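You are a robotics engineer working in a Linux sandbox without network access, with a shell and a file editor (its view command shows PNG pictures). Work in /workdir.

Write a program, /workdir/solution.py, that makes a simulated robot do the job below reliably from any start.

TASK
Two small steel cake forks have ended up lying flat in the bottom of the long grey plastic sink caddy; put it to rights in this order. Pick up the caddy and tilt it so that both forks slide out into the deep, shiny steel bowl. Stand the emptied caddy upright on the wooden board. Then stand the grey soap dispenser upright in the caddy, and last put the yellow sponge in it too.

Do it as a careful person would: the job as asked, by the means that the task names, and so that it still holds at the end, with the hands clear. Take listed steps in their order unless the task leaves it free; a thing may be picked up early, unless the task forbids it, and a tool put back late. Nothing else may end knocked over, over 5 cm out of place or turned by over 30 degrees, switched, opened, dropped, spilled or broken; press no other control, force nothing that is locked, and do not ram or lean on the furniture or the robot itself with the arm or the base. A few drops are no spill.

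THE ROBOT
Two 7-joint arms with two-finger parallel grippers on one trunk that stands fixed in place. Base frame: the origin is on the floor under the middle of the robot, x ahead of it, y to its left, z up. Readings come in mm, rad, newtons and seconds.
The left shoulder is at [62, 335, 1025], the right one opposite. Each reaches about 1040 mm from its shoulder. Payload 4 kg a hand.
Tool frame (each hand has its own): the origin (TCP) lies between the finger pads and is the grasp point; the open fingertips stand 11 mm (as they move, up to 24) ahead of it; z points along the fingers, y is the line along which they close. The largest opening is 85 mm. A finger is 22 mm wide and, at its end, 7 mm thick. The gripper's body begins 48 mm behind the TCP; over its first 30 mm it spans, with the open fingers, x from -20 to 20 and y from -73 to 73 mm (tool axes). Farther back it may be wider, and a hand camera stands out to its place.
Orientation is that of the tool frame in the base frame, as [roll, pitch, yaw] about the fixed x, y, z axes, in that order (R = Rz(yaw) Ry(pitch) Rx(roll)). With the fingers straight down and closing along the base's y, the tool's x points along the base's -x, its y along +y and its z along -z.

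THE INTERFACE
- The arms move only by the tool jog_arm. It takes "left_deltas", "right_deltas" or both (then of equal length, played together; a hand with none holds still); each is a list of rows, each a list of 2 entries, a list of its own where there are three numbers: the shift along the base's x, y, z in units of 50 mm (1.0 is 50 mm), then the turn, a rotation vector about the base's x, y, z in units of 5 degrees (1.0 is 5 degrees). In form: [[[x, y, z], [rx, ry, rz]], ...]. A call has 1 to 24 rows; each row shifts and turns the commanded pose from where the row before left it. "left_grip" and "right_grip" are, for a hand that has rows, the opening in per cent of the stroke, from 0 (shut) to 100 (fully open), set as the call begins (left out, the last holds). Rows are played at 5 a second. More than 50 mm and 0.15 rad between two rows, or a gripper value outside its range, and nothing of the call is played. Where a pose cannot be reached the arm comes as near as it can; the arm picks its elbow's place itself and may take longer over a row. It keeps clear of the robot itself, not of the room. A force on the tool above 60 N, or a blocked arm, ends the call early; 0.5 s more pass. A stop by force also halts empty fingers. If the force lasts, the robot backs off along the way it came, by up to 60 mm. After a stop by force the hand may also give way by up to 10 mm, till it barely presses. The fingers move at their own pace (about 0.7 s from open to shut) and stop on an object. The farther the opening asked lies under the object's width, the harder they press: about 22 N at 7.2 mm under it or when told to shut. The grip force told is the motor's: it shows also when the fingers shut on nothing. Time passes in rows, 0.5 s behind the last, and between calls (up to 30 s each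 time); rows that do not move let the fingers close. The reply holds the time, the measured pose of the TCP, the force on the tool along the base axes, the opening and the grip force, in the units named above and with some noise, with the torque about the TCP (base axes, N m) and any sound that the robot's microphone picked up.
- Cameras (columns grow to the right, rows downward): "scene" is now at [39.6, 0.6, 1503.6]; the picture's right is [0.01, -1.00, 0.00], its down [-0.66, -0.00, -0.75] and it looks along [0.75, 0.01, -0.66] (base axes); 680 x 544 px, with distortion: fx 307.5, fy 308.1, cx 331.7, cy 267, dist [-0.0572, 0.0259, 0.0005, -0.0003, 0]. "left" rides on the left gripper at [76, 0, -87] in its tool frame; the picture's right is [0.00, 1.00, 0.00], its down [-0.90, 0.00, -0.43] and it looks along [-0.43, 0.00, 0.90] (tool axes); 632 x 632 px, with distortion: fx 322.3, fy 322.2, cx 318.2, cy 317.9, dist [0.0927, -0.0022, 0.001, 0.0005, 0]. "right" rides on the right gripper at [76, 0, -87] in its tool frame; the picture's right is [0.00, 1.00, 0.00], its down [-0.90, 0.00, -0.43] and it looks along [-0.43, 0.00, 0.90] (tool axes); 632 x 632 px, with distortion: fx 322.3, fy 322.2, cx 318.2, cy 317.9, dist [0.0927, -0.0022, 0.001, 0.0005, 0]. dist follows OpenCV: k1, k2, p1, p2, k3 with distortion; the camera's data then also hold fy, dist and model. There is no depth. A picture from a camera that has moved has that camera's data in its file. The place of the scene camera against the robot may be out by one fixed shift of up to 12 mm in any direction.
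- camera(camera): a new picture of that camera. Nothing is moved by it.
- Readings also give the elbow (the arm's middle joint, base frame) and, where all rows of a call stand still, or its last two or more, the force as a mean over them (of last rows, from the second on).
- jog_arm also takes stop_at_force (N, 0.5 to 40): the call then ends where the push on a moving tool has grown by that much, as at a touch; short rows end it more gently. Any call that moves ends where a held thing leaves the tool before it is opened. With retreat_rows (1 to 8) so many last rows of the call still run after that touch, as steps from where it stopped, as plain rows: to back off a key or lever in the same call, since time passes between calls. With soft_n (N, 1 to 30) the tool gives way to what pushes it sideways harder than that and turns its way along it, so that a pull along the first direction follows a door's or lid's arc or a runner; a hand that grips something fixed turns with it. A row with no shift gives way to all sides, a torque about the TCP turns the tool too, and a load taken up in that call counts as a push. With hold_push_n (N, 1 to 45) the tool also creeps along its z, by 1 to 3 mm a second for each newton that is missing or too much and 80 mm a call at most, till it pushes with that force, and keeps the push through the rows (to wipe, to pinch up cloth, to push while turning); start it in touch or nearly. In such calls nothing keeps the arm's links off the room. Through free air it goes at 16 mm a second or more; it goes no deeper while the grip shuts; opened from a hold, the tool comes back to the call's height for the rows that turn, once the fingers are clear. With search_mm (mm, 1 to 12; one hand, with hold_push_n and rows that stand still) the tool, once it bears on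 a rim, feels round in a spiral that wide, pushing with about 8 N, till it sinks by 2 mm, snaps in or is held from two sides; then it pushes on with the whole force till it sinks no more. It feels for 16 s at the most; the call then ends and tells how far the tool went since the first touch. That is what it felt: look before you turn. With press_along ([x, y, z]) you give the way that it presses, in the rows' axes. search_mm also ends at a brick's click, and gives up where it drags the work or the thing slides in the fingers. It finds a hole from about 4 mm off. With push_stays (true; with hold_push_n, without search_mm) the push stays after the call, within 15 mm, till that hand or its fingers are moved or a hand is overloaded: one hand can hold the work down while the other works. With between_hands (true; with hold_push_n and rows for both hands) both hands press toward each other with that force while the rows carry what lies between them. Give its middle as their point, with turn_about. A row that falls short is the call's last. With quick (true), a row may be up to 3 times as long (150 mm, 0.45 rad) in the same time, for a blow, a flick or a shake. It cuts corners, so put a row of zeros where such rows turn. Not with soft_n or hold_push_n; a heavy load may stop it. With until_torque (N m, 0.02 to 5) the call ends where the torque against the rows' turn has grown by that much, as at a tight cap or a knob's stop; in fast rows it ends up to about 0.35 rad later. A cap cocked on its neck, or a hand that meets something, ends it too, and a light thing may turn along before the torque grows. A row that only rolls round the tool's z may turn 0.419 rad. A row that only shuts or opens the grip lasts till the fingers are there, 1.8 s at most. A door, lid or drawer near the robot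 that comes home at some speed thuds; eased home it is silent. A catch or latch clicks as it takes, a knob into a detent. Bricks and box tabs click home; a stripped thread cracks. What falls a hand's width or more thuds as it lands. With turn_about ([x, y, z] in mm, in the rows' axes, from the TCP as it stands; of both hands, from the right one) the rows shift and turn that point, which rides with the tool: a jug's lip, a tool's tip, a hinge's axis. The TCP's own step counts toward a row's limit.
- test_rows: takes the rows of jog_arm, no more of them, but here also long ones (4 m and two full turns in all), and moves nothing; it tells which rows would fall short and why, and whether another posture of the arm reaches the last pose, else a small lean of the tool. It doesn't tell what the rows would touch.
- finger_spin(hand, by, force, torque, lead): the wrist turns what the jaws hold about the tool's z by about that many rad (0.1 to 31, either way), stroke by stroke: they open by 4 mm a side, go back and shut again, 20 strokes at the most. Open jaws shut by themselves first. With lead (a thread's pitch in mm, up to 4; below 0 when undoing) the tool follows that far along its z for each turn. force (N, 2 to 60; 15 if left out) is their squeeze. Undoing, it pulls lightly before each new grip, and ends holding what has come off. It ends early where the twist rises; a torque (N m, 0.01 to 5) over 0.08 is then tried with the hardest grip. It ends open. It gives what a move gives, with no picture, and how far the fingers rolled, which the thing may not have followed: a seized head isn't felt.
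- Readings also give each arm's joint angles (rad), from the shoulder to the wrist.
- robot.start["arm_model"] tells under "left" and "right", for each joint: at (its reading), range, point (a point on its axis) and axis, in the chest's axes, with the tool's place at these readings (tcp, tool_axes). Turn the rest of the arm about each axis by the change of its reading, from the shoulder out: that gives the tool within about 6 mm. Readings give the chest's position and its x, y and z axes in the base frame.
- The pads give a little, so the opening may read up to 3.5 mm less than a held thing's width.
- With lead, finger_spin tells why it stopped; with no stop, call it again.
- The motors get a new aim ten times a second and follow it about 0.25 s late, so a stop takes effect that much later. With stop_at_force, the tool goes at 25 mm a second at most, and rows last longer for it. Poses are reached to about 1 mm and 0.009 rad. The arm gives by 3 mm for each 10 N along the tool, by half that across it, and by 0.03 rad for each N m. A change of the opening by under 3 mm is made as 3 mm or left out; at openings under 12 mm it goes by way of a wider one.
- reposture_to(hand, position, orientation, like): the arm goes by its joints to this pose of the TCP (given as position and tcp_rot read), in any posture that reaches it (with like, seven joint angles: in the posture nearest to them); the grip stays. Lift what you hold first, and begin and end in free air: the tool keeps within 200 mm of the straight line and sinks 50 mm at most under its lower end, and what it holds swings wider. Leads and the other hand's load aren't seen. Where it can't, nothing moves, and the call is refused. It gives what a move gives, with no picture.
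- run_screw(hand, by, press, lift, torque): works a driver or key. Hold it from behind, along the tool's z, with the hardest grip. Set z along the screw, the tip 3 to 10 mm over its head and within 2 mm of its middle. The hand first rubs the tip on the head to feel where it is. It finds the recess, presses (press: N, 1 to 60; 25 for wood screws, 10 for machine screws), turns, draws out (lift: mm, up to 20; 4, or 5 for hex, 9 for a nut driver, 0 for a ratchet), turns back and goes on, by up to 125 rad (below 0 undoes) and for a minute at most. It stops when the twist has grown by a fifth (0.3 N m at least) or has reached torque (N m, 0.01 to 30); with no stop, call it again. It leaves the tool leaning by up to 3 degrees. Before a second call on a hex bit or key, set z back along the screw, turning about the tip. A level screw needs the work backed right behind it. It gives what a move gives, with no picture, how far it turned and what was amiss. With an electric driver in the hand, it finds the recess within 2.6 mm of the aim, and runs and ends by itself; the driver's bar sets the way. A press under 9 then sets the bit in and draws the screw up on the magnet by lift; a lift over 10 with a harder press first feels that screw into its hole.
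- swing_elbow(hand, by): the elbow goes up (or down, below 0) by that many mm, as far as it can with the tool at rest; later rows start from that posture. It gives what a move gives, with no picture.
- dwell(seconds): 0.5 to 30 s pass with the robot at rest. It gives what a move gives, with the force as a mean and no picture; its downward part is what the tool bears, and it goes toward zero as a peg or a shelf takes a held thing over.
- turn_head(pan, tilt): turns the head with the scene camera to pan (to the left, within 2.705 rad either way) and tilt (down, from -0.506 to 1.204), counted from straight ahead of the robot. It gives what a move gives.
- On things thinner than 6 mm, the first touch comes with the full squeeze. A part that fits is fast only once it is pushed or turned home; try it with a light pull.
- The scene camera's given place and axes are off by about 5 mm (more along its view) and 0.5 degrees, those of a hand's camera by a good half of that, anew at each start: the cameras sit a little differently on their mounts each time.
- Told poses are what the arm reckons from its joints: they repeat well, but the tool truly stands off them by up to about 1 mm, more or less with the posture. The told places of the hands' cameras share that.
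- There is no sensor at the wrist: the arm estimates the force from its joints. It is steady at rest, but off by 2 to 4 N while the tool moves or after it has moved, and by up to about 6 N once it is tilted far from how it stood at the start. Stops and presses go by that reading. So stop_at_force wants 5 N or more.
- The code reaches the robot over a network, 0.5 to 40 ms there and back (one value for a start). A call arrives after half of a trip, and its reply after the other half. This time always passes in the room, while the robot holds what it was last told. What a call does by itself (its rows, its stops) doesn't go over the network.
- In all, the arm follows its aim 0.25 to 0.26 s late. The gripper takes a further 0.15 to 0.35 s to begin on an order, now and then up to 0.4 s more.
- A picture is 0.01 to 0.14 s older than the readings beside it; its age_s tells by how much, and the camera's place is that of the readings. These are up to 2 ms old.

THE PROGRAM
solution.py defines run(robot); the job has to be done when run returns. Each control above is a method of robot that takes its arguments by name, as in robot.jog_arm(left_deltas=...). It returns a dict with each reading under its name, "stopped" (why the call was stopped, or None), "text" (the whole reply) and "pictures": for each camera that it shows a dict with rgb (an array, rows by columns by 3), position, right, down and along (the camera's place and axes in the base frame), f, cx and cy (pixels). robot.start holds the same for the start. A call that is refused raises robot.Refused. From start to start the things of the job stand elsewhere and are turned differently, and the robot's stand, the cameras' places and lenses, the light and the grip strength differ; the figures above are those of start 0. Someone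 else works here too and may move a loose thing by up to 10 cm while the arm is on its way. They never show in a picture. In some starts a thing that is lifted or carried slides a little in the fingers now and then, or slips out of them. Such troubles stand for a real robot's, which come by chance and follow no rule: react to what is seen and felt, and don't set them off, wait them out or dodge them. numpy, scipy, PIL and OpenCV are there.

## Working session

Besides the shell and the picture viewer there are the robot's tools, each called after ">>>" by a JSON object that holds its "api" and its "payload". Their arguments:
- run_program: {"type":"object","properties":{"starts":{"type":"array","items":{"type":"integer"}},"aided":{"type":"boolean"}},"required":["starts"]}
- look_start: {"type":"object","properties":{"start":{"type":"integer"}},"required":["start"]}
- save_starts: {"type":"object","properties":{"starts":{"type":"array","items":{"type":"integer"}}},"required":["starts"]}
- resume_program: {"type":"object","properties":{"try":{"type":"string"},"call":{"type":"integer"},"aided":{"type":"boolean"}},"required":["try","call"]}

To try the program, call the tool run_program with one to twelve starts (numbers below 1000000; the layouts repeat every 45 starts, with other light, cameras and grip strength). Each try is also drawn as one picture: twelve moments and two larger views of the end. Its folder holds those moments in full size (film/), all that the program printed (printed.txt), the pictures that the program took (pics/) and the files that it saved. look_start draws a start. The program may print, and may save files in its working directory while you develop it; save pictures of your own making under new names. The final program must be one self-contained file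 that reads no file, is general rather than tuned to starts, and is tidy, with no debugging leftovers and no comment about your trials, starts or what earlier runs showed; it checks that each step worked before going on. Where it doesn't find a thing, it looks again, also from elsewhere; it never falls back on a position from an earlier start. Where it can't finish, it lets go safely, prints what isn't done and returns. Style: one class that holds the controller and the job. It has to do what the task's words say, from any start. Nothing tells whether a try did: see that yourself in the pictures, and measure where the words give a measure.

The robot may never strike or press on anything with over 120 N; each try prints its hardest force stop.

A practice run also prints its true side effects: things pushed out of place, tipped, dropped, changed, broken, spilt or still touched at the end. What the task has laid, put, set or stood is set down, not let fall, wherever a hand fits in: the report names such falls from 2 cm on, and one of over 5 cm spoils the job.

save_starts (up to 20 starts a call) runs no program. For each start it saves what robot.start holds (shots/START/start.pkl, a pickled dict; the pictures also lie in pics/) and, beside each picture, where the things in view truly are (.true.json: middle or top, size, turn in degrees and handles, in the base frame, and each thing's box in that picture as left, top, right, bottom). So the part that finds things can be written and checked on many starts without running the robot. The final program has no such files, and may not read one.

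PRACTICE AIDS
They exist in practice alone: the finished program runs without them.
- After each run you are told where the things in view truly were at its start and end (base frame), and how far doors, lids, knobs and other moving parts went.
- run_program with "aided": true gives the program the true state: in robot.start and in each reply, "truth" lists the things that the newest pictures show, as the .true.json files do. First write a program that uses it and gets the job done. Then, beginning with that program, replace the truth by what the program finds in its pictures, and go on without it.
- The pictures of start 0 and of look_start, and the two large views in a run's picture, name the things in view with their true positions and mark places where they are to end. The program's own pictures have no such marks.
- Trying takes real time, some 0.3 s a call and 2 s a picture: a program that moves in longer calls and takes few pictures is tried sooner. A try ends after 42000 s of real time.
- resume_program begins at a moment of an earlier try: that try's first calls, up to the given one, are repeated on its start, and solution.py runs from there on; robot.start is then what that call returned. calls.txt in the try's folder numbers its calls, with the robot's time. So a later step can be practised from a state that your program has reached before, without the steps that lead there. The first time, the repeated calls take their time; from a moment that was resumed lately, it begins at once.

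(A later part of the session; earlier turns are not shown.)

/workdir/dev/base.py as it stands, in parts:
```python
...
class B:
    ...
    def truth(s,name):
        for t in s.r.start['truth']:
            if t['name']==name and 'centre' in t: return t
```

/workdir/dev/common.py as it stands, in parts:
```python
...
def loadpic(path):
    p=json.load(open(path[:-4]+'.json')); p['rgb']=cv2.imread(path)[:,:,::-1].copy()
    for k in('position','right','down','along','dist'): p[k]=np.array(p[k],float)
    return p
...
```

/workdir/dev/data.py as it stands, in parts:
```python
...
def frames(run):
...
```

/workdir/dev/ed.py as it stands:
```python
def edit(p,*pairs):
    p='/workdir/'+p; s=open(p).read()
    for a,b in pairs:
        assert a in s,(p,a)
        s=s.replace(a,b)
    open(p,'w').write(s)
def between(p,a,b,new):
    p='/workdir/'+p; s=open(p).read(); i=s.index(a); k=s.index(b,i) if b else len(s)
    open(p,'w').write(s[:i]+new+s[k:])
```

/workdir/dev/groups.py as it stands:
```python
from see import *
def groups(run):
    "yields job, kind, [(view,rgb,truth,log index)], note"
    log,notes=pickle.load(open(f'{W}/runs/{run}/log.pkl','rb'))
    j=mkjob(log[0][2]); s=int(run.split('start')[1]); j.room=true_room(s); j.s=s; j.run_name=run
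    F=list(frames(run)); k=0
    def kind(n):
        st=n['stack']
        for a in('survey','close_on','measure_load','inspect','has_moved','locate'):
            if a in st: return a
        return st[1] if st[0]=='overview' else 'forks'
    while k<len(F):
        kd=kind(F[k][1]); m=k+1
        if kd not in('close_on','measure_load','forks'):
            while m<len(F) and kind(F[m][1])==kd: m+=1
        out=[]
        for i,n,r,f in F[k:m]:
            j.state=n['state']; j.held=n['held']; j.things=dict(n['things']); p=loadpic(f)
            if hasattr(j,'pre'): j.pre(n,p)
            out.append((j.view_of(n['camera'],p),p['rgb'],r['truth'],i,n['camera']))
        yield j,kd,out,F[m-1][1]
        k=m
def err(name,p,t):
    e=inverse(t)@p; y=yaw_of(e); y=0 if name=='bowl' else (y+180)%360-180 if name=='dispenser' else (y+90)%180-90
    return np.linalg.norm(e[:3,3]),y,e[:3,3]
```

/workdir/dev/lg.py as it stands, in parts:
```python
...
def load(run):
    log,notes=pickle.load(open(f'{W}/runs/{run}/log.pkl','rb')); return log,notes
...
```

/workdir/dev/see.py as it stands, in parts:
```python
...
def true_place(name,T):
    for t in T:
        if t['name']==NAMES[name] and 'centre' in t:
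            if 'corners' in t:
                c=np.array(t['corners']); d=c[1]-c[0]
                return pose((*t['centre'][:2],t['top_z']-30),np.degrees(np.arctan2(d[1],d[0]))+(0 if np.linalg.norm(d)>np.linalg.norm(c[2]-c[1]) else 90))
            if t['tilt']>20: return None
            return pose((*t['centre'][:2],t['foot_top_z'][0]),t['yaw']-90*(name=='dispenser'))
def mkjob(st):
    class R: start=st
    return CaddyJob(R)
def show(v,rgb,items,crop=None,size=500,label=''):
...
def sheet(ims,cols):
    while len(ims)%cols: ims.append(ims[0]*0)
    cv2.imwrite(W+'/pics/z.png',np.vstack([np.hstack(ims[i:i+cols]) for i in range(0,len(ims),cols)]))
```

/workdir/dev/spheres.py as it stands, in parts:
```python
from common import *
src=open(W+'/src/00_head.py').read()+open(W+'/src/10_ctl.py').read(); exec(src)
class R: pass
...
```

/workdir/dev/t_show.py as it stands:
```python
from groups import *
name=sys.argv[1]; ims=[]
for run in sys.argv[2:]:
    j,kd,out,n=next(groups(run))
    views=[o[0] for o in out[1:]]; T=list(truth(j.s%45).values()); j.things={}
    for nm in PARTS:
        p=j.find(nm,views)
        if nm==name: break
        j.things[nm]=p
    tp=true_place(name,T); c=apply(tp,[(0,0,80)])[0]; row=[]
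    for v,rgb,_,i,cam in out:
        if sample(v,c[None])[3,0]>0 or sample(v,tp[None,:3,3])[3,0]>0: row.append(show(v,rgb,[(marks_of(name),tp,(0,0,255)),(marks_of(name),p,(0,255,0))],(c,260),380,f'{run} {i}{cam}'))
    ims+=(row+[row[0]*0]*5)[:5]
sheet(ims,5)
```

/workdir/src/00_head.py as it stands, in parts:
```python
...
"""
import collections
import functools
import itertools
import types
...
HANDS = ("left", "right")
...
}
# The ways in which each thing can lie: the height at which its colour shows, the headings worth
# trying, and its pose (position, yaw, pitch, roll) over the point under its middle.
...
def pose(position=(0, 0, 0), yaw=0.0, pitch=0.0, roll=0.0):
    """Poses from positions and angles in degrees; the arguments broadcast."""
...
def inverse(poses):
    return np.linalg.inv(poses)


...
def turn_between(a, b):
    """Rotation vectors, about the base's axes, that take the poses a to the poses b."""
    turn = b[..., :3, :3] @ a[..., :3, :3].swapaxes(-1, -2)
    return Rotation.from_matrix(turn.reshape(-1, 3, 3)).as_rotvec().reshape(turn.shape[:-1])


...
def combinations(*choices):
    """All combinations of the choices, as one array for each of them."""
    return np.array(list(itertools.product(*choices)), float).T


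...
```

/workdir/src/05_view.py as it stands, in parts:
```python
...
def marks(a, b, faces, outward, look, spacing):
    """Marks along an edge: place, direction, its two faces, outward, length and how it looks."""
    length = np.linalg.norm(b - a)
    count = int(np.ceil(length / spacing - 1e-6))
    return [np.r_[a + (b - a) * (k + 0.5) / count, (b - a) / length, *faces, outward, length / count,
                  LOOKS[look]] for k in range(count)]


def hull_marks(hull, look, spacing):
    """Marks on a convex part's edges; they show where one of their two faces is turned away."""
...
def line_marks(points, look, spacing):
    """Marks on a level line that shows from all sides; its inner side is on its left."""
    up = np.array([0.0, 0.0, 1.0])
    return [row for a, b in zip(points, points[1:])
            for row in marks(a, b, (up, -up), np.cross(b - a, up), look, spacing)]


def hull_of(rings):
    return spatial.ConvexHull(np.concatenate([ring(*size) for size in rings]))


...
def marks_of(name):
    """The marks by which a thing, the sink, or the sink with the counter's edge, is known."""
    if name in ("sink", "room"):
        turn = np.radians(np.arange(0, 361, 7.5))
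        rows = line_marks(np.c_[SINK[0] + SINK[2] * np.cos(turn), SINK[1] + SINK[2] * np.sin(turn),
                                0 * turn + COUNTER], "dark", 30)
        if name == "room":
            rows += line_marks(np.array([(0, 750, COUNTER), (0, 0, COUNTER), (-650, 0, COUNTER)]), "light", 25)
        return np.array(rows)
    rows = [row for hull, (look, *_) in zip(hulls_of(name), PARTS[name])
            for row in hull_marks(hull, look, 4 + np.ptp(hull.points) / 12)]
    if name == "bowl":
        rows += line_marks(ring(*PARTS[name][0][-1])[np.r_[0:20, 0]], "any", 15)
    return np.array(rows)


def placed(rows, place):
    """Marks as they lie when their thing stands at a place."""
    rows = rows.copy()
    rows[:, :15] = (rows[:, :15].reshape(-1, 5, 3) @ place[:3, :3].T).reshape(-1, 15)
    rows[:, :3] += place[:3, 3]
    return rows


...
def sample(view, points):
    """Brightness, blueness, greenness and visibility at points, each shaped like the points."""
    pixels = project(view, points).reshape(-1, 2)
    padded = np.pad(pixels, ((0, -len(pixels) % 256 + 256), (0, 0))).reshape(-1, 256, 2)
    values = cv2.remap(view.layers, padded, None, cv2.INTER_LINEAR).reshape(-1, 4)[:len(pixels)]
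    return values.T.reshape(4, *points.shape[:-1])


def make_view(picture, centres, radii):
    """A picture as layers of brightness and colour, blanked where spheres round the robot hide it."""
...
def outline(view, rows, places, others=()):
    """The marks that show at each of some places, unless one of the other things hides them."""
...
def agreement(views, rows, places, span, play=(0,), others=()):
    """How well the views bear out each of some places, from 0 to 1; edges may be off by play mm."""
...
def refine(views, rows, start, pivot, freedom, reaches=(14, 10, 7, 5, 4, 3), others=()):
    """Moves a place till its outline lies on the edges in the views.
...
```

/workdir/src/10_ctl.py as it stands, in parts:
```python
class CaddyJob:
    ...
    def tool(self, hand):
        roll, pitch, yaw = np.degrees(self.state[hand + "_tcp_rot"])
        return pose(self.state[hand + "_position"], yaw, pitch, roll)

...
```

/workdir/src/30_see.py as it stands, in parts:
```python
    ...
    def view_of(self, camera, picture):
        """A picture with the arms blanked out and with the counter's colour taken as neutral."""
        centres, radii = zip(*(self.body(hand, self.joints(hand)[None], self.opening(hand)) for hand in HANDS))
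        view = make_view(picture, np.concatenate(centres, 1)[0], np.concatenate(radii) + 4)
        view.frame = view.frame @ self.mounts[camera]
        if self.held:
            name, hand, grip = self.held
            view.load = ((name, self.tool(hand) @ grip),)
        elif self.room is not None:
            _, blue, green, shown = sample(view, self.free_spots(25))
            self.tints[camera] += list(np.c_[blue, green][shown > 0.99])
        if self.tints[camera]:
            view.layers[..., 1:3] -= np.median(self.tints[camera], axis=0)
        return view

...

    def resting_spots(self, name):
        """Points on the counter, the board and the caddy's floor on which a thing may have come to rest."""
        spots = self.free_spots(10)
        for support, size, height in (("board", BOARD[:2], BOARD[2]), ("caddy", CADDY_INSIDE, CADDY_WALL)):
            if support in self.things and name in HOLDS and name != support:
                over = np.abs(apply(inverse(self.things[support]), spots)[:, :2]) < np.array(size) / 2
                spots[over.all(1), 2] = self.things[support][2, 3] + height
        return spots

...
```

```bash
cd /workdir/dev; export OMP_NUM_THREADS=1; cat > t_col.py <<'EOF'
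from groups import *
for run in RUNS:
    j,kd,out,n=next(groups(run)); T=list(truth(j.s%45).values()); L=f'{run:12s}'
    for name in('board','sponge','caddy','dispenser'):
        tp=true_place(name,T); V=[]
        for v,*_ in out[1:]:
            l=outline(v,marks_of(name),tp[None]); s=sample(v,l.points-l.outward*7); V.append(s[1:3,s[3]>.99])
        V=np.concatenate(V,1); L+=' | '+' '.join(f'{x:5.2f}' for x in np.r_[np.percentile(V[0],(15,85)),np.percentile(V[1],(15,85))])
    print(L)
EOF
python t_col.py; python t_show.py sponge 010_start2 010_start76 009_start31
```

```text
008_start0   | -0.54 -0.34  0.04  0.07 | -1.06 -0.49  0.17  0.43 |  0.06  0.14 -0.01  0.00 |  0.01  0.09 -0.01  0.00
008_start1   | -0.55 -0.43  0.04  0.07 | -1.07 -0.92  0.35  0.42 |  0.07  0.15 -0.02  0.00 |  0.06  0.11 -0.01  0.03
008_start16  | -0.54 -0.29  0.02  0.06 | -1.05 -0.22  0.09  0.41 |  0.06  0.15 -0.02 -0.00 |  0.02  0.11 -0.01  0.01
008_start19  | -0.55 -0.30  0.02  0.06 | -1.07 -0.17  0.05  0.42 |  0.05  0.15 -0.02  0.00 |  0.01  0.10 -0.01  0.01
008_start30  | -0.52 -0.41  0.04  0.06 | -1.09 -0.94  0.36  0.42 |  0.09  0.15 -0.02 -0.00 |  0.01  0.11 -0.01  0.00
008_start8   | -0.54 -0.34  0.04  0.07 | -1.06 -0.25  0.08  0.42 |  0.05  0.13 -0.01  0.00 |  0.02  0.09 -0.01  0.00
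009_start15  | -0.53 -0.42  0.05  0.06 | -1.05 -0.86  0.33  0.41 |  0.06  0.14 -0.02 -0.00 |  0.01  0.11 -0.01 -0.00
009_start2   | -0.53 -0.21  0.02  0.06 | -1.07 -0.39  0.14  0.42 |  0.08  0.16 -0.02 -0.00 |  0.01  0.10 -0.01  0.00
009_start22  | -0.53 -0.46  0.05  0.06 | -1.06 -0.82  0.31  0.41 |  0.05  0.14 -0.02 -0.00 |  0.04  0.11 -0.01  0.15
009_start27  | -0.53 -0.44  0.04  0.07 | -1.04 -0.84  0.32  0.41 |  0.10  0.15 -0.02 -0.00 |  0.02  0.11 -0.01 -0.00
009_start3   | -0.51 -0.30  0.02  0.06 | -1.05 -0.56  0.20  0.41 |  0.05  0.15 -0.02 -0.00 |  0.02  0.09 -0.01  0.00
009_start31  | -0.54 -0.24  0.02  0.07 | -1.04 -0.31  0.09  0.41 |  0.05  0.16 -0.02 -0.00 |  0.04  0.08 -0.01  0.00
009_start34  | -0.53 -0.34  0.03  0.06 | -1.08 -1.00  0.39  0.43 |  0.12  0.16 -0.02 -0.00 |  0.02  0.10 -0.01  0.00
009_start7   | -0.54 -0.46  0.05  0.06 | -1.06 -0.87  0.33  0.42 |  0.10  0.14 -0.01 -0.00 |  0.01  0.10 -0.01 -0.00
010_start10  | -0.51 -0.42  0.04  0.06 | -1.05 -0.88  0.34  0.42 |  0.10  0.14 -0.02 -0.00 |  0.00  0.10 -0.01  0.00
010_start13  | -0.55 -0.41  0.04  0.07 | -1.08 -0.40  0.13  0.42 |  0.06  0.14 -0.01 -0.00 |  0.03  0.09 -0.01  0.00
010_start15  | -0.53 -0.42  0.04  0.06 | -1.05 -0.82  0.32  0.41 |  0.06  0.14 -0.02 -0.00 |  0.01  0.11 -0.01 -0.00
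010_start18  | -0.54 -0.46  0.04  0.06 | -1.05 -0.89  0.34  0.41 |  0.09  0.15 -0.01 -0.00 |  0.01  0.10 -0.01  0.00
010_start2   | -0.53 -0.20  0.02  0.06 | -1.07 -0.37  0.13  0.42 |  0.07  0.16 -0.02 -0.00 |  0.01  0.10 -0.01 -0.00
010_start34  | -0.54 -0.36  0.04  0.07 | -1.08 -1.00  0.40  0.43 |  0.12  0.16 -0.02 -0.01 |  0.02  0.10 -0.01  0.00
010_start5   | -0.55 -0.14  0.01  0.07 | -1.05 -0.20  0.07  0.42 |  0.03  0.14 -0.01  0.00 |  0.02  0.10 -0.01  0.00
010_start7   | -0.54 -0.47  0.05  0.06 | -1.06 -0.88  0.34  0.42 |  0.10  0.14 -0.01 -0.00 |  0.01  0.11 -0.01 -0.00
010_start76  | -0.54 -0.37  0.04  0.06 | -1.06 -0.76  0.29  0.41 |  0.07  0.16 -0.02 -0.01 |  0.06  0.10 -0.01  0.00
010_start9   | -0.56 -0.48  0.05  0.07 | -1.06 -0.73  0.27  0.42 |  0.06  0.15 -0.01 -0.00 |  0.00  0.10 -0.01  0.00
```

View /workdir/pics/z.png

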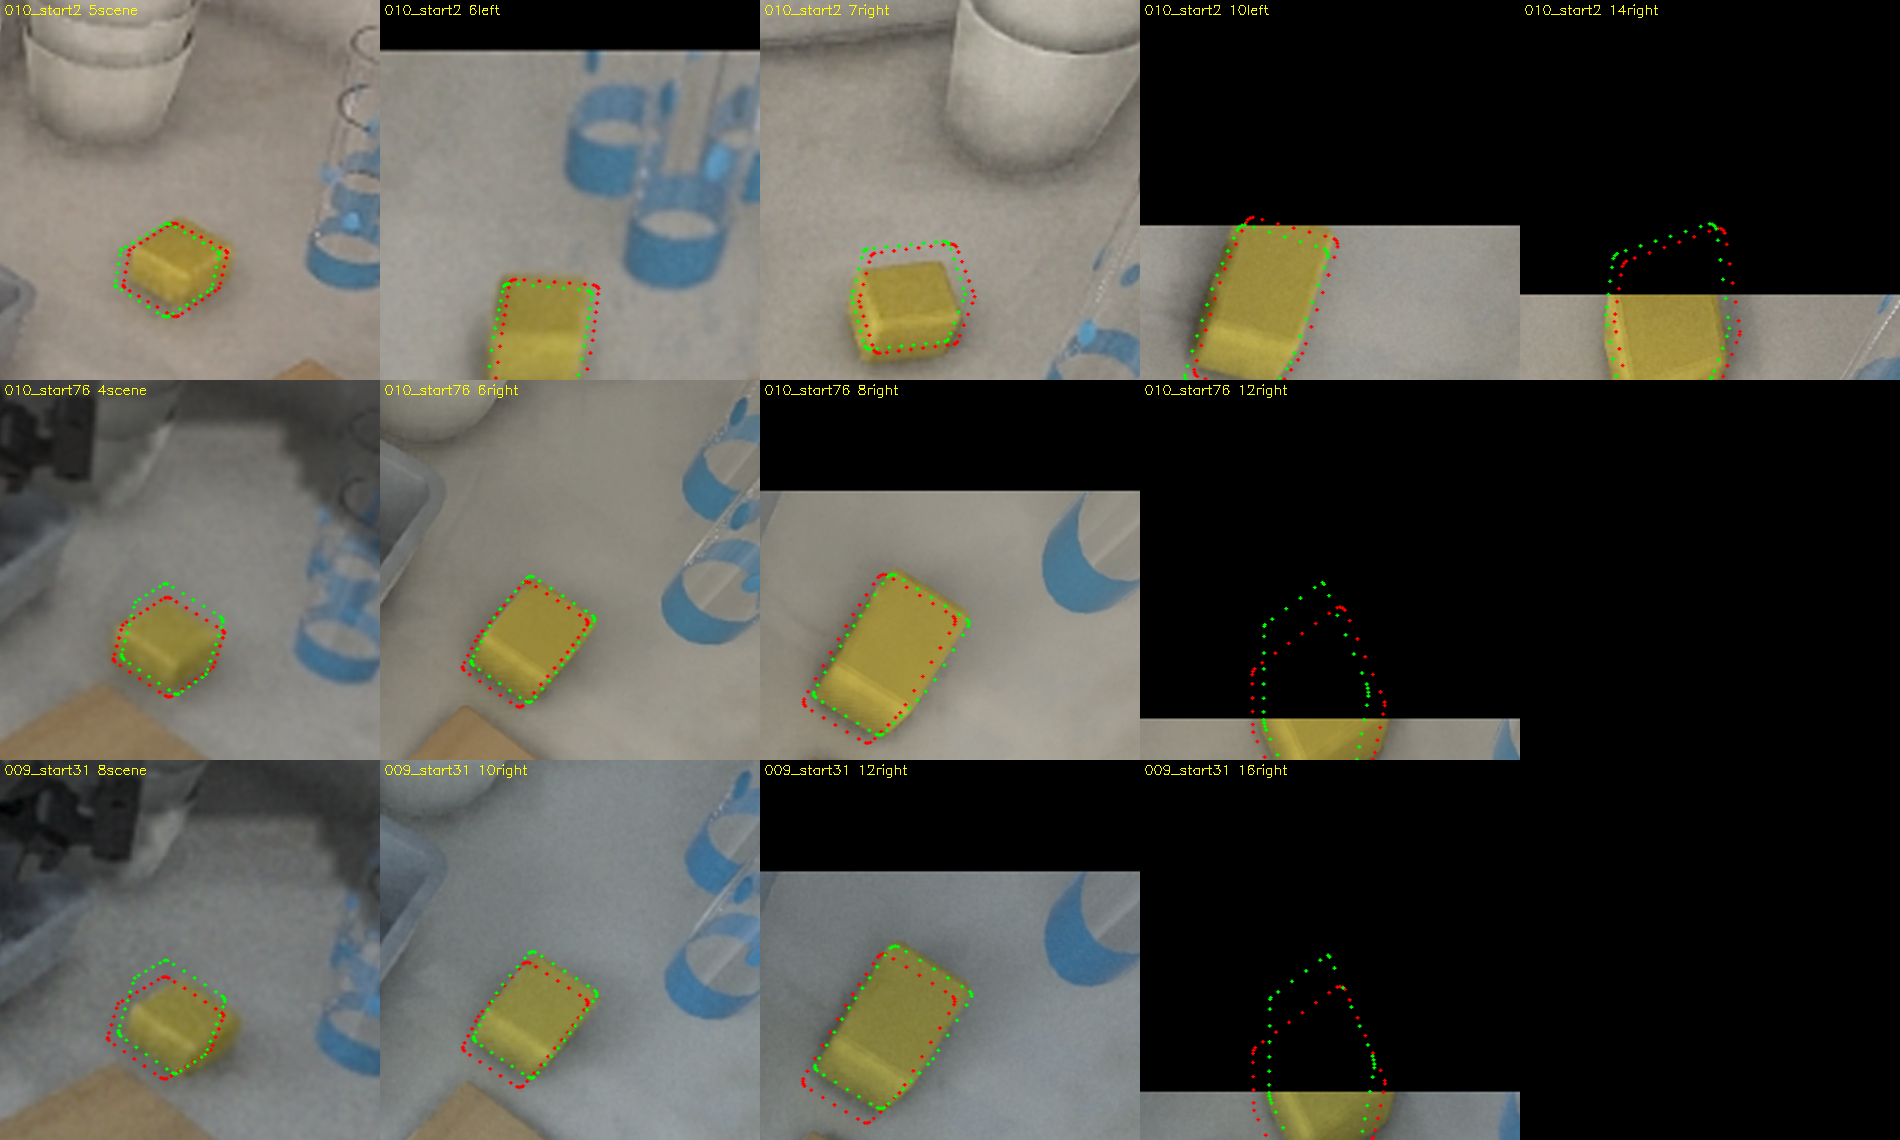

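```bash
cd /workdir/dev; export OMP_NUM_THREADS=1; cat > t_fing.py <<'EOF'
from groups import *
D={}
for run in RUNS:
    log,notes=pickle.load(open(f'{W}/runs/{run}/log.pkl','rb')); j=mkjob(log[0][2])
    if any(k[0].split('start')[1]==run.split('start')[1] for k in D): continue
    for i,n,r,f in frames(run):
        if 'survey' not in n['stack'] or n['camera']=='scene': continue
        j.state=n['state']; v=make_view(loadpic(f),np.zeros((0,3)),np.zeros(0)); v.frame=inverse(j.tool(n['camera']))@v.frame; v.rgb=loadpic(f)['rgb']; v.w=j.state[n['camera']+'_grip_width']
        D.setdefault((run,n['camera']),[]).append(v)
print(len(D),np.round(np.std([v.frame[:3,3] for V in D.values() for v in V],0),2),np.percentile([v.w for V in D.values() for v in V],(0,50,100)))
def rows(p):
    x0,x1,y0,y1,tip,c=p
    R=np.array(hull_marks(hull_of([(x1-x0,y1-y0,c,tip-30,(x0+x1)/2),(x1-x0,y1-y0,c,tip,(x0+x1)/2)]),'dark',3)); R=R[R[:,2]>tip-22]
    return np.concatenate([placed(R,pose((0,s*(y0+y1)/2,0))) for s in(-1,1)])
p=np.array([-11,11,42.5,49.5,11,.5])
def cal(V,R):
    F=V[0].frame; M=refine(V,R,pose(),F,(.005,)*3+(2.5,)*3,(7,5,4,3,2,1.5,1.2)); return M,inverse(F)@inverse(M)@F
for it in range(3):
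    R=rows(p); C=[cal(V,R) for V in D.values()]
    E=np.array([np.r_[np.degrees(turn_between(pose(),c[1])),c[1][:3,3]] for c in C])
    def sc(p):
        R=rows(p); return np.array([agreement(V,R,c[0][None],.5)[0] for V,c in zip(D.values(),C)])
    S=sc(p); print(p,S.mean().round(3),np.sort(S)[:5].round(2),E.mean(0).round(2),E.std(0).round(2),flush=True)
    best=S.mean()
    for st in(.6,.2):
        for k in range(len(p)):
            for sg in(1,-1):
                while True:
                    q=p.copy(); q[k]+=sg*st
                    if q[5]<.1: break
                    s=sc(q).mean()
                    if s>best+1e-4: p,best=q,s
                    else: break
ims=[]
for k in np.r_[np.argsort(S)[:3],np.argsort(S)[-1]]:
    V=list(D.values())[k]
    for s in(-1,1): ims.append(show(V[0],V[0].rgb,[(R,C[k][0],(0,255,0))],(np.array([0,s*46,-5.]),70),450,str(list(D)[k])))
sheet(ims,4)
EOF
python t_fing.py
```

```text
40 [0.35 0.29 0.52] [85.1 85.2 85.3]
[-11.   11.   42.5  49.5  11.    0.5] 0.221 [-0.24 -0.19 -0.02  0.04  0.04] [ 0.02  0.01 -0.01  0.28 -0.95 -0.49] [0.03 0.04 0.02 1.36 1.24 1.46]
[-11.2   9.8  42.5  45.3  11.2   0.5] 0.495 [0.07 0.13 0.15 0.17 0.22] [ 0.01  0.01 -0.    0.28 -0.35 -0.01] [0.04 0.05 0.03 1.66 1.6  2.01]
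[-9.6  9.4 42.5 45.3 10.4  0.5] 0.54 [0.03 0.14 0.17 0.24 0.3 ] [ 0.    0.01  0.    0.14 -0.15 -0.28] [0.04 0.05 0.03 1.68 1.63 1.97]
```

View /workdir/pics/z.png

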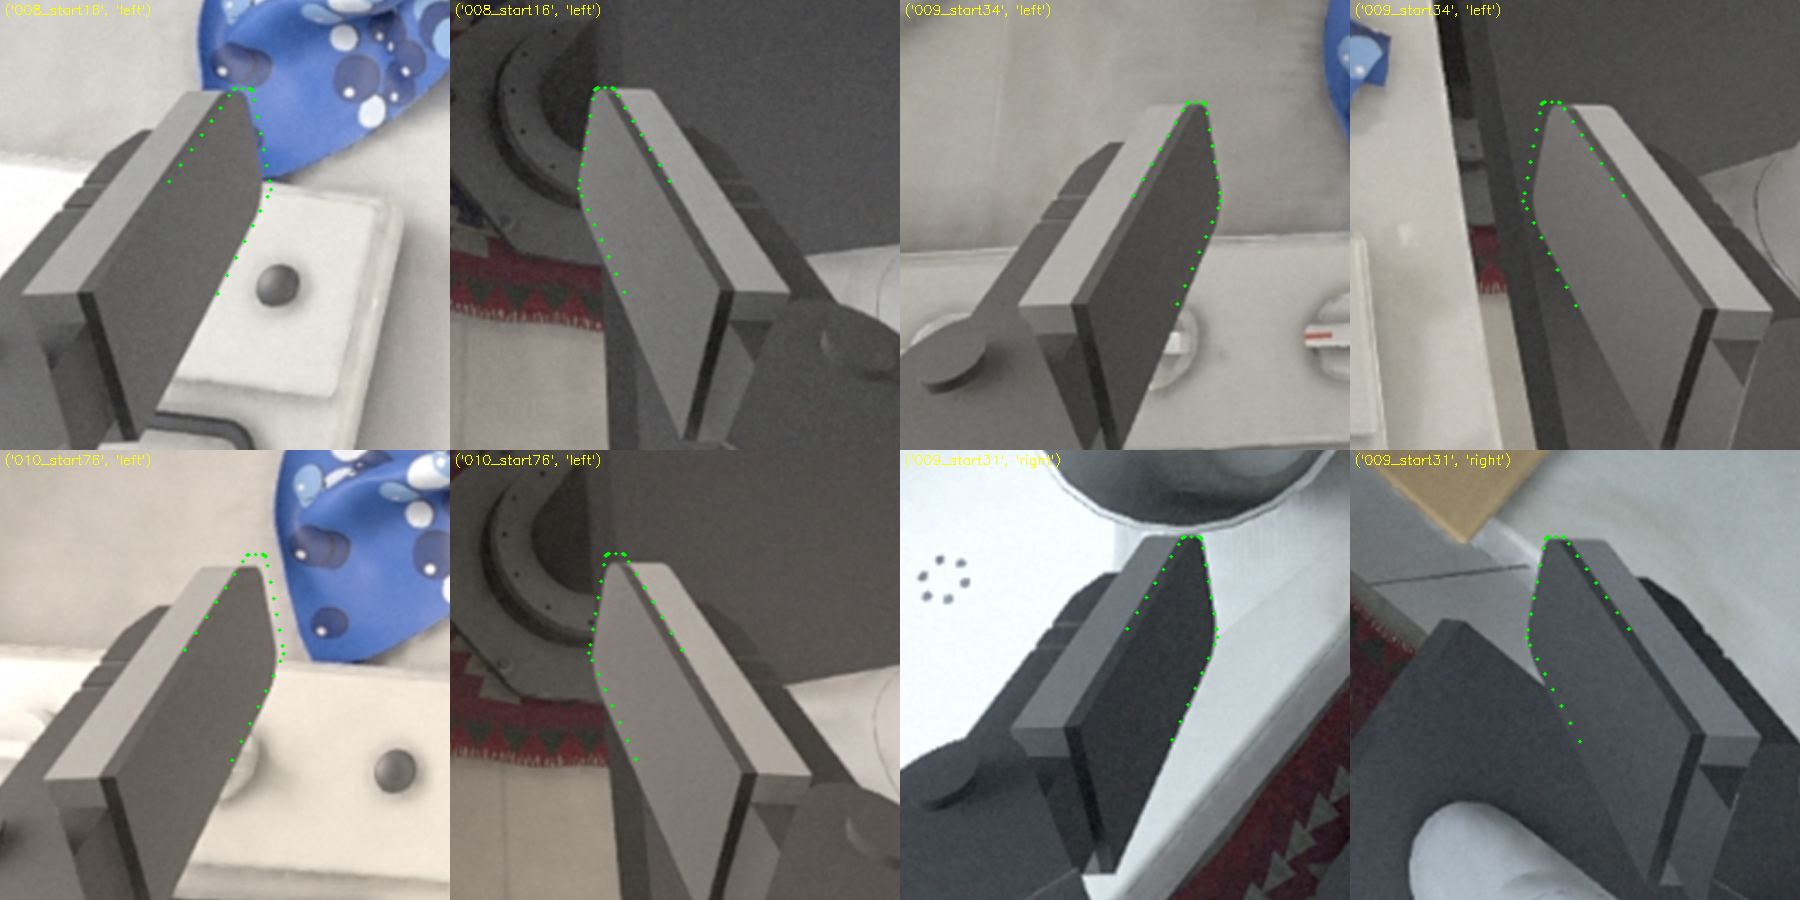

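```bash
cd /workdir/dev; export OMP_NUM_THREADS=1; python3 - <<'EOF'
from ed import *
between('dev/t_fing.py','def rows(p):','for it in range(3)','''def rows(p):
    xf,xb,y0,y1,y2,tip,base,tb=p; up=np.array([0,0,1.]); R=[]
    P=np.array([(xb,y0,base+8),(xb,y0,tb),(xf,y0,tip),(xf,y2,tip),(xf,y2,base),(xf,y1,base),(xf,y1,tip)])
    for s in(-1,1):
        Q=P*(1,s,1)
        for a,b in zip(Q,Q[1:]): R+=marks(a,b,(up,-up),(1,1,1),'any',3)
    return np.array(R)
p=np.array([11,-10.5,42.5,44.3,50,10.8,-26,10.5])
G=pose(combinations(*[np.arange(-6,6.1,1.2)]*3).T)
def cal(V,R):
    F=V[0].frame; S=agreement(V,R,G,.6); M=G[S.argmax()]
    M=refine(V,R,M,F,(.005,)*3+(2.5,)*3,(1.5,1.2,1,1)); return M,inverse(F)@inverse(M)@F
''')
edit('dev/t_fing.py',("                    if q[5]<.1: break\n",""),('for st in(.6,.2)','for st in(.3,.1)'))
EOF
python t_fing.py
```

```text
40 [0.35 0.29 0.52] [85.1 85.2 85.3]
[ 11.  -10.5  42.5  44.3  50.   10.8 -26.   10.5] 0.813 [0.75 0.78 0.79 0.79 0.79] [ 0.01  0.01  0.    0.42 -0.9  -0.82] [0.01 0.01 0.02 2.17 1.95 3.49]
[ 10.7  -9.5  42.4  44.9  50.    9.9 -24.8  11.4] 0.872 [0.66 0.78 0.82 0.85 0.85] [-0.    0.    0.    0.49 -0.88 -0.91] [0.01 0.01 0.03 2.25 1.83 3.36]
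[ 10.7  -9.2  42.3  44.9  50.    9.7 -24.8  10.7] 0.873 [0.66 0.76 0.82 0.85 0.85] [-0.    0.    0.    0.49 -0.85 -1.02] [0.01 0.01 0.03 2.25 1.83 3.36]
```

View /workdir/pics/z.png

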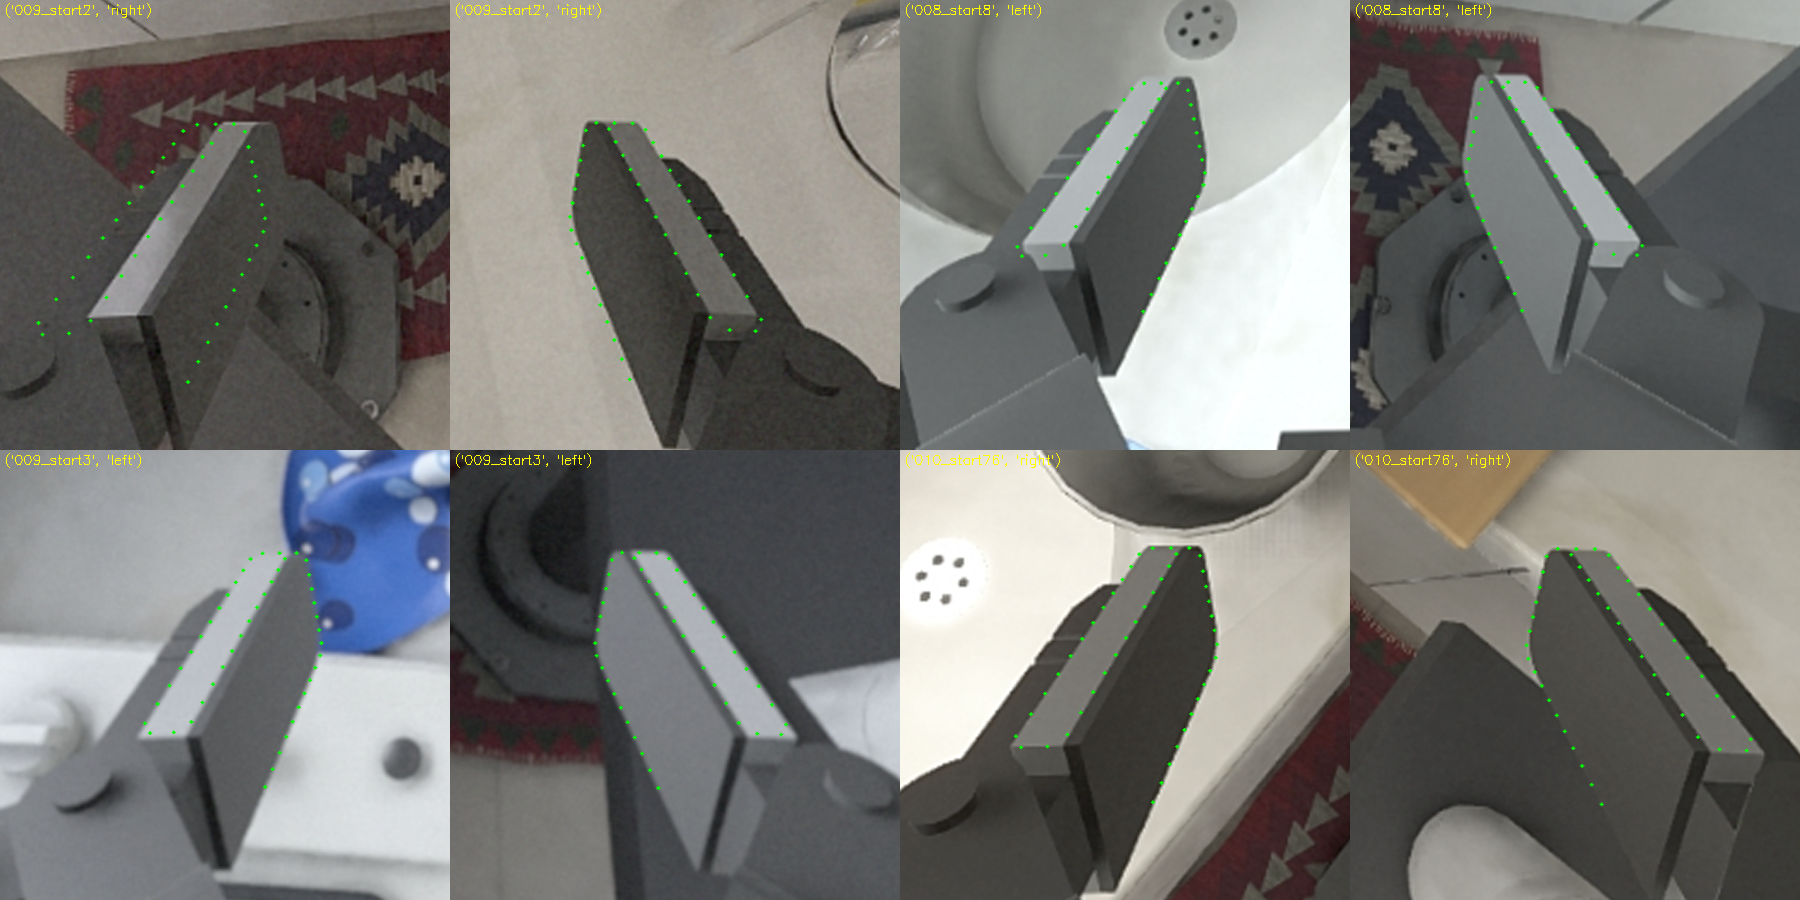

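```bash
cd /workdir/dev; export OMP_NUM_THREADS=1; python3 - <<'EOF'
from ed import *
edit('src/00_head.py',('''# The ways in which''','''# The edges of an open finger's pad that its hand's camera sees, as a line in the tool frame.
PAD = ((-9.2, 42.3, -17), (-9.2, 42.3, 10.7), (10.7, 42.3, 9.7), (10.7, 50, 9.7), (10.7, 50, -24.8),
       (10.7, 44.9, -24.8), (10.7, 44.9, 9.7))
# The ways in which'''))
edit('src/05_view.py',('''    """Marks on a level line that shows from all sides; its inner side is on its left."""
    up = np.array([0.0, 0.0, 1.0])
    return [row for a, b in zip(points, points[1:])
            for row in marks(a, b, (up, -up), np.cross(b - a, up), look, spacing)]''',
'''    """Marks on a line that shows from all sides; seen from above, its inner side is on its left."""
    up = np.array([0.01, 0.0, 1.0])
    return [row for a, b in zip(points, points[1:])
            for row in marks(a, b, (up, -up), np.cross(b - a, up), look, spacing)]'''),
('''    """The marks by which a thing, the sink, or the sink with the counter's edge, is known."""
''','''    """The marks by which a thing, the pads, the sink or the sink with the counter's edge is known."""
    if name == "pads":
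        return np.array([row for side in (-1, 1) for row in line_marks(np.array(PAD) * (1, side, 1), "any", 3)])
'''))
edit('src/30_see.py',('''        view.frame = view.frame @ self.mounts[camera]
''','''        view.camera, view.frame = camera, view.frame @ self.mounts[camera]
        view.tool = self.tool(camera) if camera in HANDS else None
'''),('''    def resting_spots(''','''    def remount(self, views, rows, spread, reaches):
        """Corrects the frame of the views' camera, and so the views, by marks that are known to be there.

        The marks are given in the tool's frame for a hand camera; spread is how far it may be off.
        """
        camera, seen = views[0].camera, [copy.copy(view) for view in views]
        if camera in HANDS:
            for view in seen:
                view.frame, view.layers = inverse(view.tool) @ view.frame, np.maximum(view.layers, (-9, -9, -9, 1), dtype=np.float32)
        frame = seen[0].frame
        shifts = combinations(*np.linspace(-1, 1, 13) * np.array(spread)[:, None]).T
        moves = pose(shifts @ frame[:3, :3].T)
        scores = agreement(seen, rows, moves, spread[0] / 10) - 0.03 * ((shifts / spread) ** 2).sum(1)
        move = refine(seen, rows, moves[scores.argmax()], frame, (0.006, 0.006, 0.006, *np.array(spread) / 3), reaches)
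        change = inverse(move @ frame) @ frame @ inverse(frame) @ frame
        change = inverse(frame) @ inverse(move) @ frame
        self.mounts[camera] = self.mounts[camera] @ change
        for view in views:
            view.frame = view.frame @ change
        return agreement(seen, rows, move[None], spread[0] / 10)[0]

    def resting_spots('''))
edit('src/00_head.py',('import collections\n','import collections\nimport copy\n'))
edit('src/30_see.py',("        change = inverse(move @ frame) @ frame @ inverse(frame) @ frame\n",""))
EOF
cat > t_cal.py <<'EOF'
from groups import *
A=[]
for run in RUNS[int(sys.argv[1])::2]:
    j,kd,out,n=next(groups(run)); views=[o[0] for o in out[1:]]; T=list(truth(j.s%45).values()); L=f'{run:12s}'
    def errs():
        E=[]
        for h in HANDS:
            V=[v for v in views if v.camera==h]; e=[]
            for name in('board','caddy','bowl','sponge'):
                tp=true_place(name,T)
                for v in V:
                    l=outline(v,marks_of(name),tp[None])
                    if (sample(v,l.points)[3]>.99).mean()>.75 and np.linalg.norm(v.frame[:3,3]-tp[:3,3])<600:
                        p=refine([v],marks_of(name),tp,pose(tp[:3,3]),(0,0,.05,20,20,0)); d=(p-tp)[:3,3]; s=tp[:3,3]-v.frame[:3,3]; s/=np.linalg.norm(s); e.append((d-s*(d@s))@v.frame[:3,:3])
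            E.append(np.array(e).reshape(-1,3))
        return E
    E0=errs(); S=[j.remount([v for v in views if v.camera==h],marks_of('pads'),(7,7,11),(1.5,1.2,1,1)) for h in HANDS]; E1=errs()
    for h,a,b,s in zip(HANDS,E0,E1,S):
        L+=f' | {s:.2f} {j.mounts[h][:3,3].round(1)}'
        if len(a)>1 and len(b)>1: L+=f' {a.mean(0)[:2].round(1)} {b.mean(0)[:2].round(1)}'; A.append(np.r_[a.mean(0)[:2],b.mean(0)[:2]])
    print(L,flush=True)
print(np.mean(A,0).round(1),np.std(A,0).round(1))
EOF
(python t_cal.py 0 > /tmp/a.txt 2>&1 & python t_cal.py 1 > /tmp/b.txt 2>&1; wait); cat /tmp/a.txt /tmp/b.txt
```

```text
008_start0   | 0.88 [ 1.4  1.3 -2.2] [-1.3 -2.2] [ 0.3 -1.6] | 0.87 [ 2.2  1.5 -2.2] [-2.7 -3.9] [-0.5 -2.8]
008_start16  | 0.85 [4.4 1.  3. ] | 0.86 [ 1.1  1.4 -4. ] [-1.5 -2.9] [-0.1 -2.4]
008_start30  | 0.89 [-1.1 -2.2 -0.3] | 0.90 [ 0.8 -4.   2.2] [-0.6  2.6] [-0.4 -0.6]
009_start15  | 0.90 [-0.1 -1.2  1.8] [-1.7 -0.7] [-2.  -1.2] | 0.87 [-1.4 -1.3 -3.1] [0.6 1.7] [-0.4 -0.2]
009_start22  | 0.84 [-1.  -0.7 -5.1] | 0.88 [0.2 1.2 3.9] [ 1.6 -3. ] [ 1.  -1.2]
009_start3   | 0.82 [-1.5 -2.4 -6.2] | 0.90 [ 1.1  0.3 -2.1] [-5.3 -3. ] [-3.7 -3. ]
009_start34  | 0.87 [-3.9 -1.2  1.7] | 0.90 [-0.9 -0.8  1.3] [ 0.4 -0.9] [-0.3 -1.2]
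010_start10  | 0.89 [-0.9  0.5  1.6] [-0.4 -2. ] [-1.2 -1.2] | 0.86 [ 0.4 -2.2 -2.1] [-1.6  1.6] [-1.2 -0.9]
010_start15  | 0.91 [-0.  -1.1  1.7] [-0.4 -1.2] [-1.8 -1.6] | 0.86 [-1.5 -1.3 -3.1] [0.5 1.8] [-0.6 -0.1]
010_start2   | 0.90 [ 2.4  2.  -3.8] [-1.9 -3.9] [ 1.3 -2.9] | 0.89 [ 3.2 -5.3 -5.3] [-5.5  5.2] [-2.  -0.7]
010_start5   | 0.91 [ 3.1 -1.2 -7.1] [-5.2  2.3] [-1.8 -0.1] | 0.88 [ 0.7 -3.7 -3.3] [-2.7  2. ] [-1.8 -2.2]
010_start76  | 0.88 [ 2.3 -2.4  2.3] | 0.92 [-3.2 -0.3  2. ] [ 3.2 -1.8] [ 0.  -1.8]
[-1.4 -0.5 -0.8 -1.4] [2.3 2.6 1.2 0.9]
008_start1   | 0.87 [-2.8 -4.5 -2.4] | 0.87 [-1.5  0.3 -1. ] [ 3.  -0.9] [ 2.  -0.7]
008_start19  | 0.88 [-1.6 -2.  -4.4] [-0.8  1.9] [-1.9 -0.7] | 0.86 [2.3 0.3 3.3] [-6.1 -5.1] [-4.  -3.8]
008_start8   | 0.88 [  2.3   1.4 -10.6] [-4.8  0.8] [-1.6 -0.4] | 0.87 [ 3.7 -1.4 -0.9] [-4.1 -0.2] [-0.6 -1.7]
009_start2   | 0.90 [ 2.4  1.9 -3.8] [-3.2 -3.7] [-0.  -2.7] | 0.88 [ 3.1 -5.4 -5.3] [-5.2  5.1] [-1.8 -0.9]
009_start27  | 0.90 [ 0.7 -2.  -6. ] [ 0.4 -0.7] [ 1.2 -3.3] | 0.86 [-0.3  2.8 -1.8]
009_start31  | 0.88 [ 1.1 -3.7 -3.4] | 0.91 [-3.3  1.4  1.8] [ 4.1 -4.2] [ 0.7 -2.6]
009_start7   | 0.89 [ 6.7 -1.2 -2.4] [-2.9  1.8] [3.2 0.5] | 0.87 [-0.9  0.3 -1.6] [-1.3 -0.4] [-1.8 -0.5]
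010_start13  | 0.88 [ 1.5 -0.2  0.3] [ 1.1 -2.9] [ 2.5 -2.9] | 0.88 [ 1.6 -2.3 -1.9] [-3.5  0.9] [-1.7 -1.7]
010_start18  | 0.89 [-0.8 -2.1  1.2] [-0.3  0.4] [-1.1 -1.1] | 0.85 [-0.1  1.  -3.1] [-0.8 -0.8] [-0.8 -0.8]
010_start34  | 0.87 [-4.3 -1.2  1.6] | 0.90 [-1.  -0.8  1.3] [ 0.5 -0.8] [-0.4 -1.1]
010_start7   | 0.89 [ 6.7 -1.2 -2.4] [-3.1  1.8] [2.9 0.5] | 0.85 [-0.8  0.2 -1.5] [-1.1 -0.4] [-1.5 -0.5]
010_start9   | 0.89 [-1.2 -2.6  8. ] [ 1.4 -1.2] [-1.2 -2.4] | 0.88 [ 1.6 -0.4  3.7] [-2.4 -1.5] [-0.9 -1. ]
[-1.5 -0.5 -0.3 -1.4] [2.7 2.3 1.8 1.2]
```

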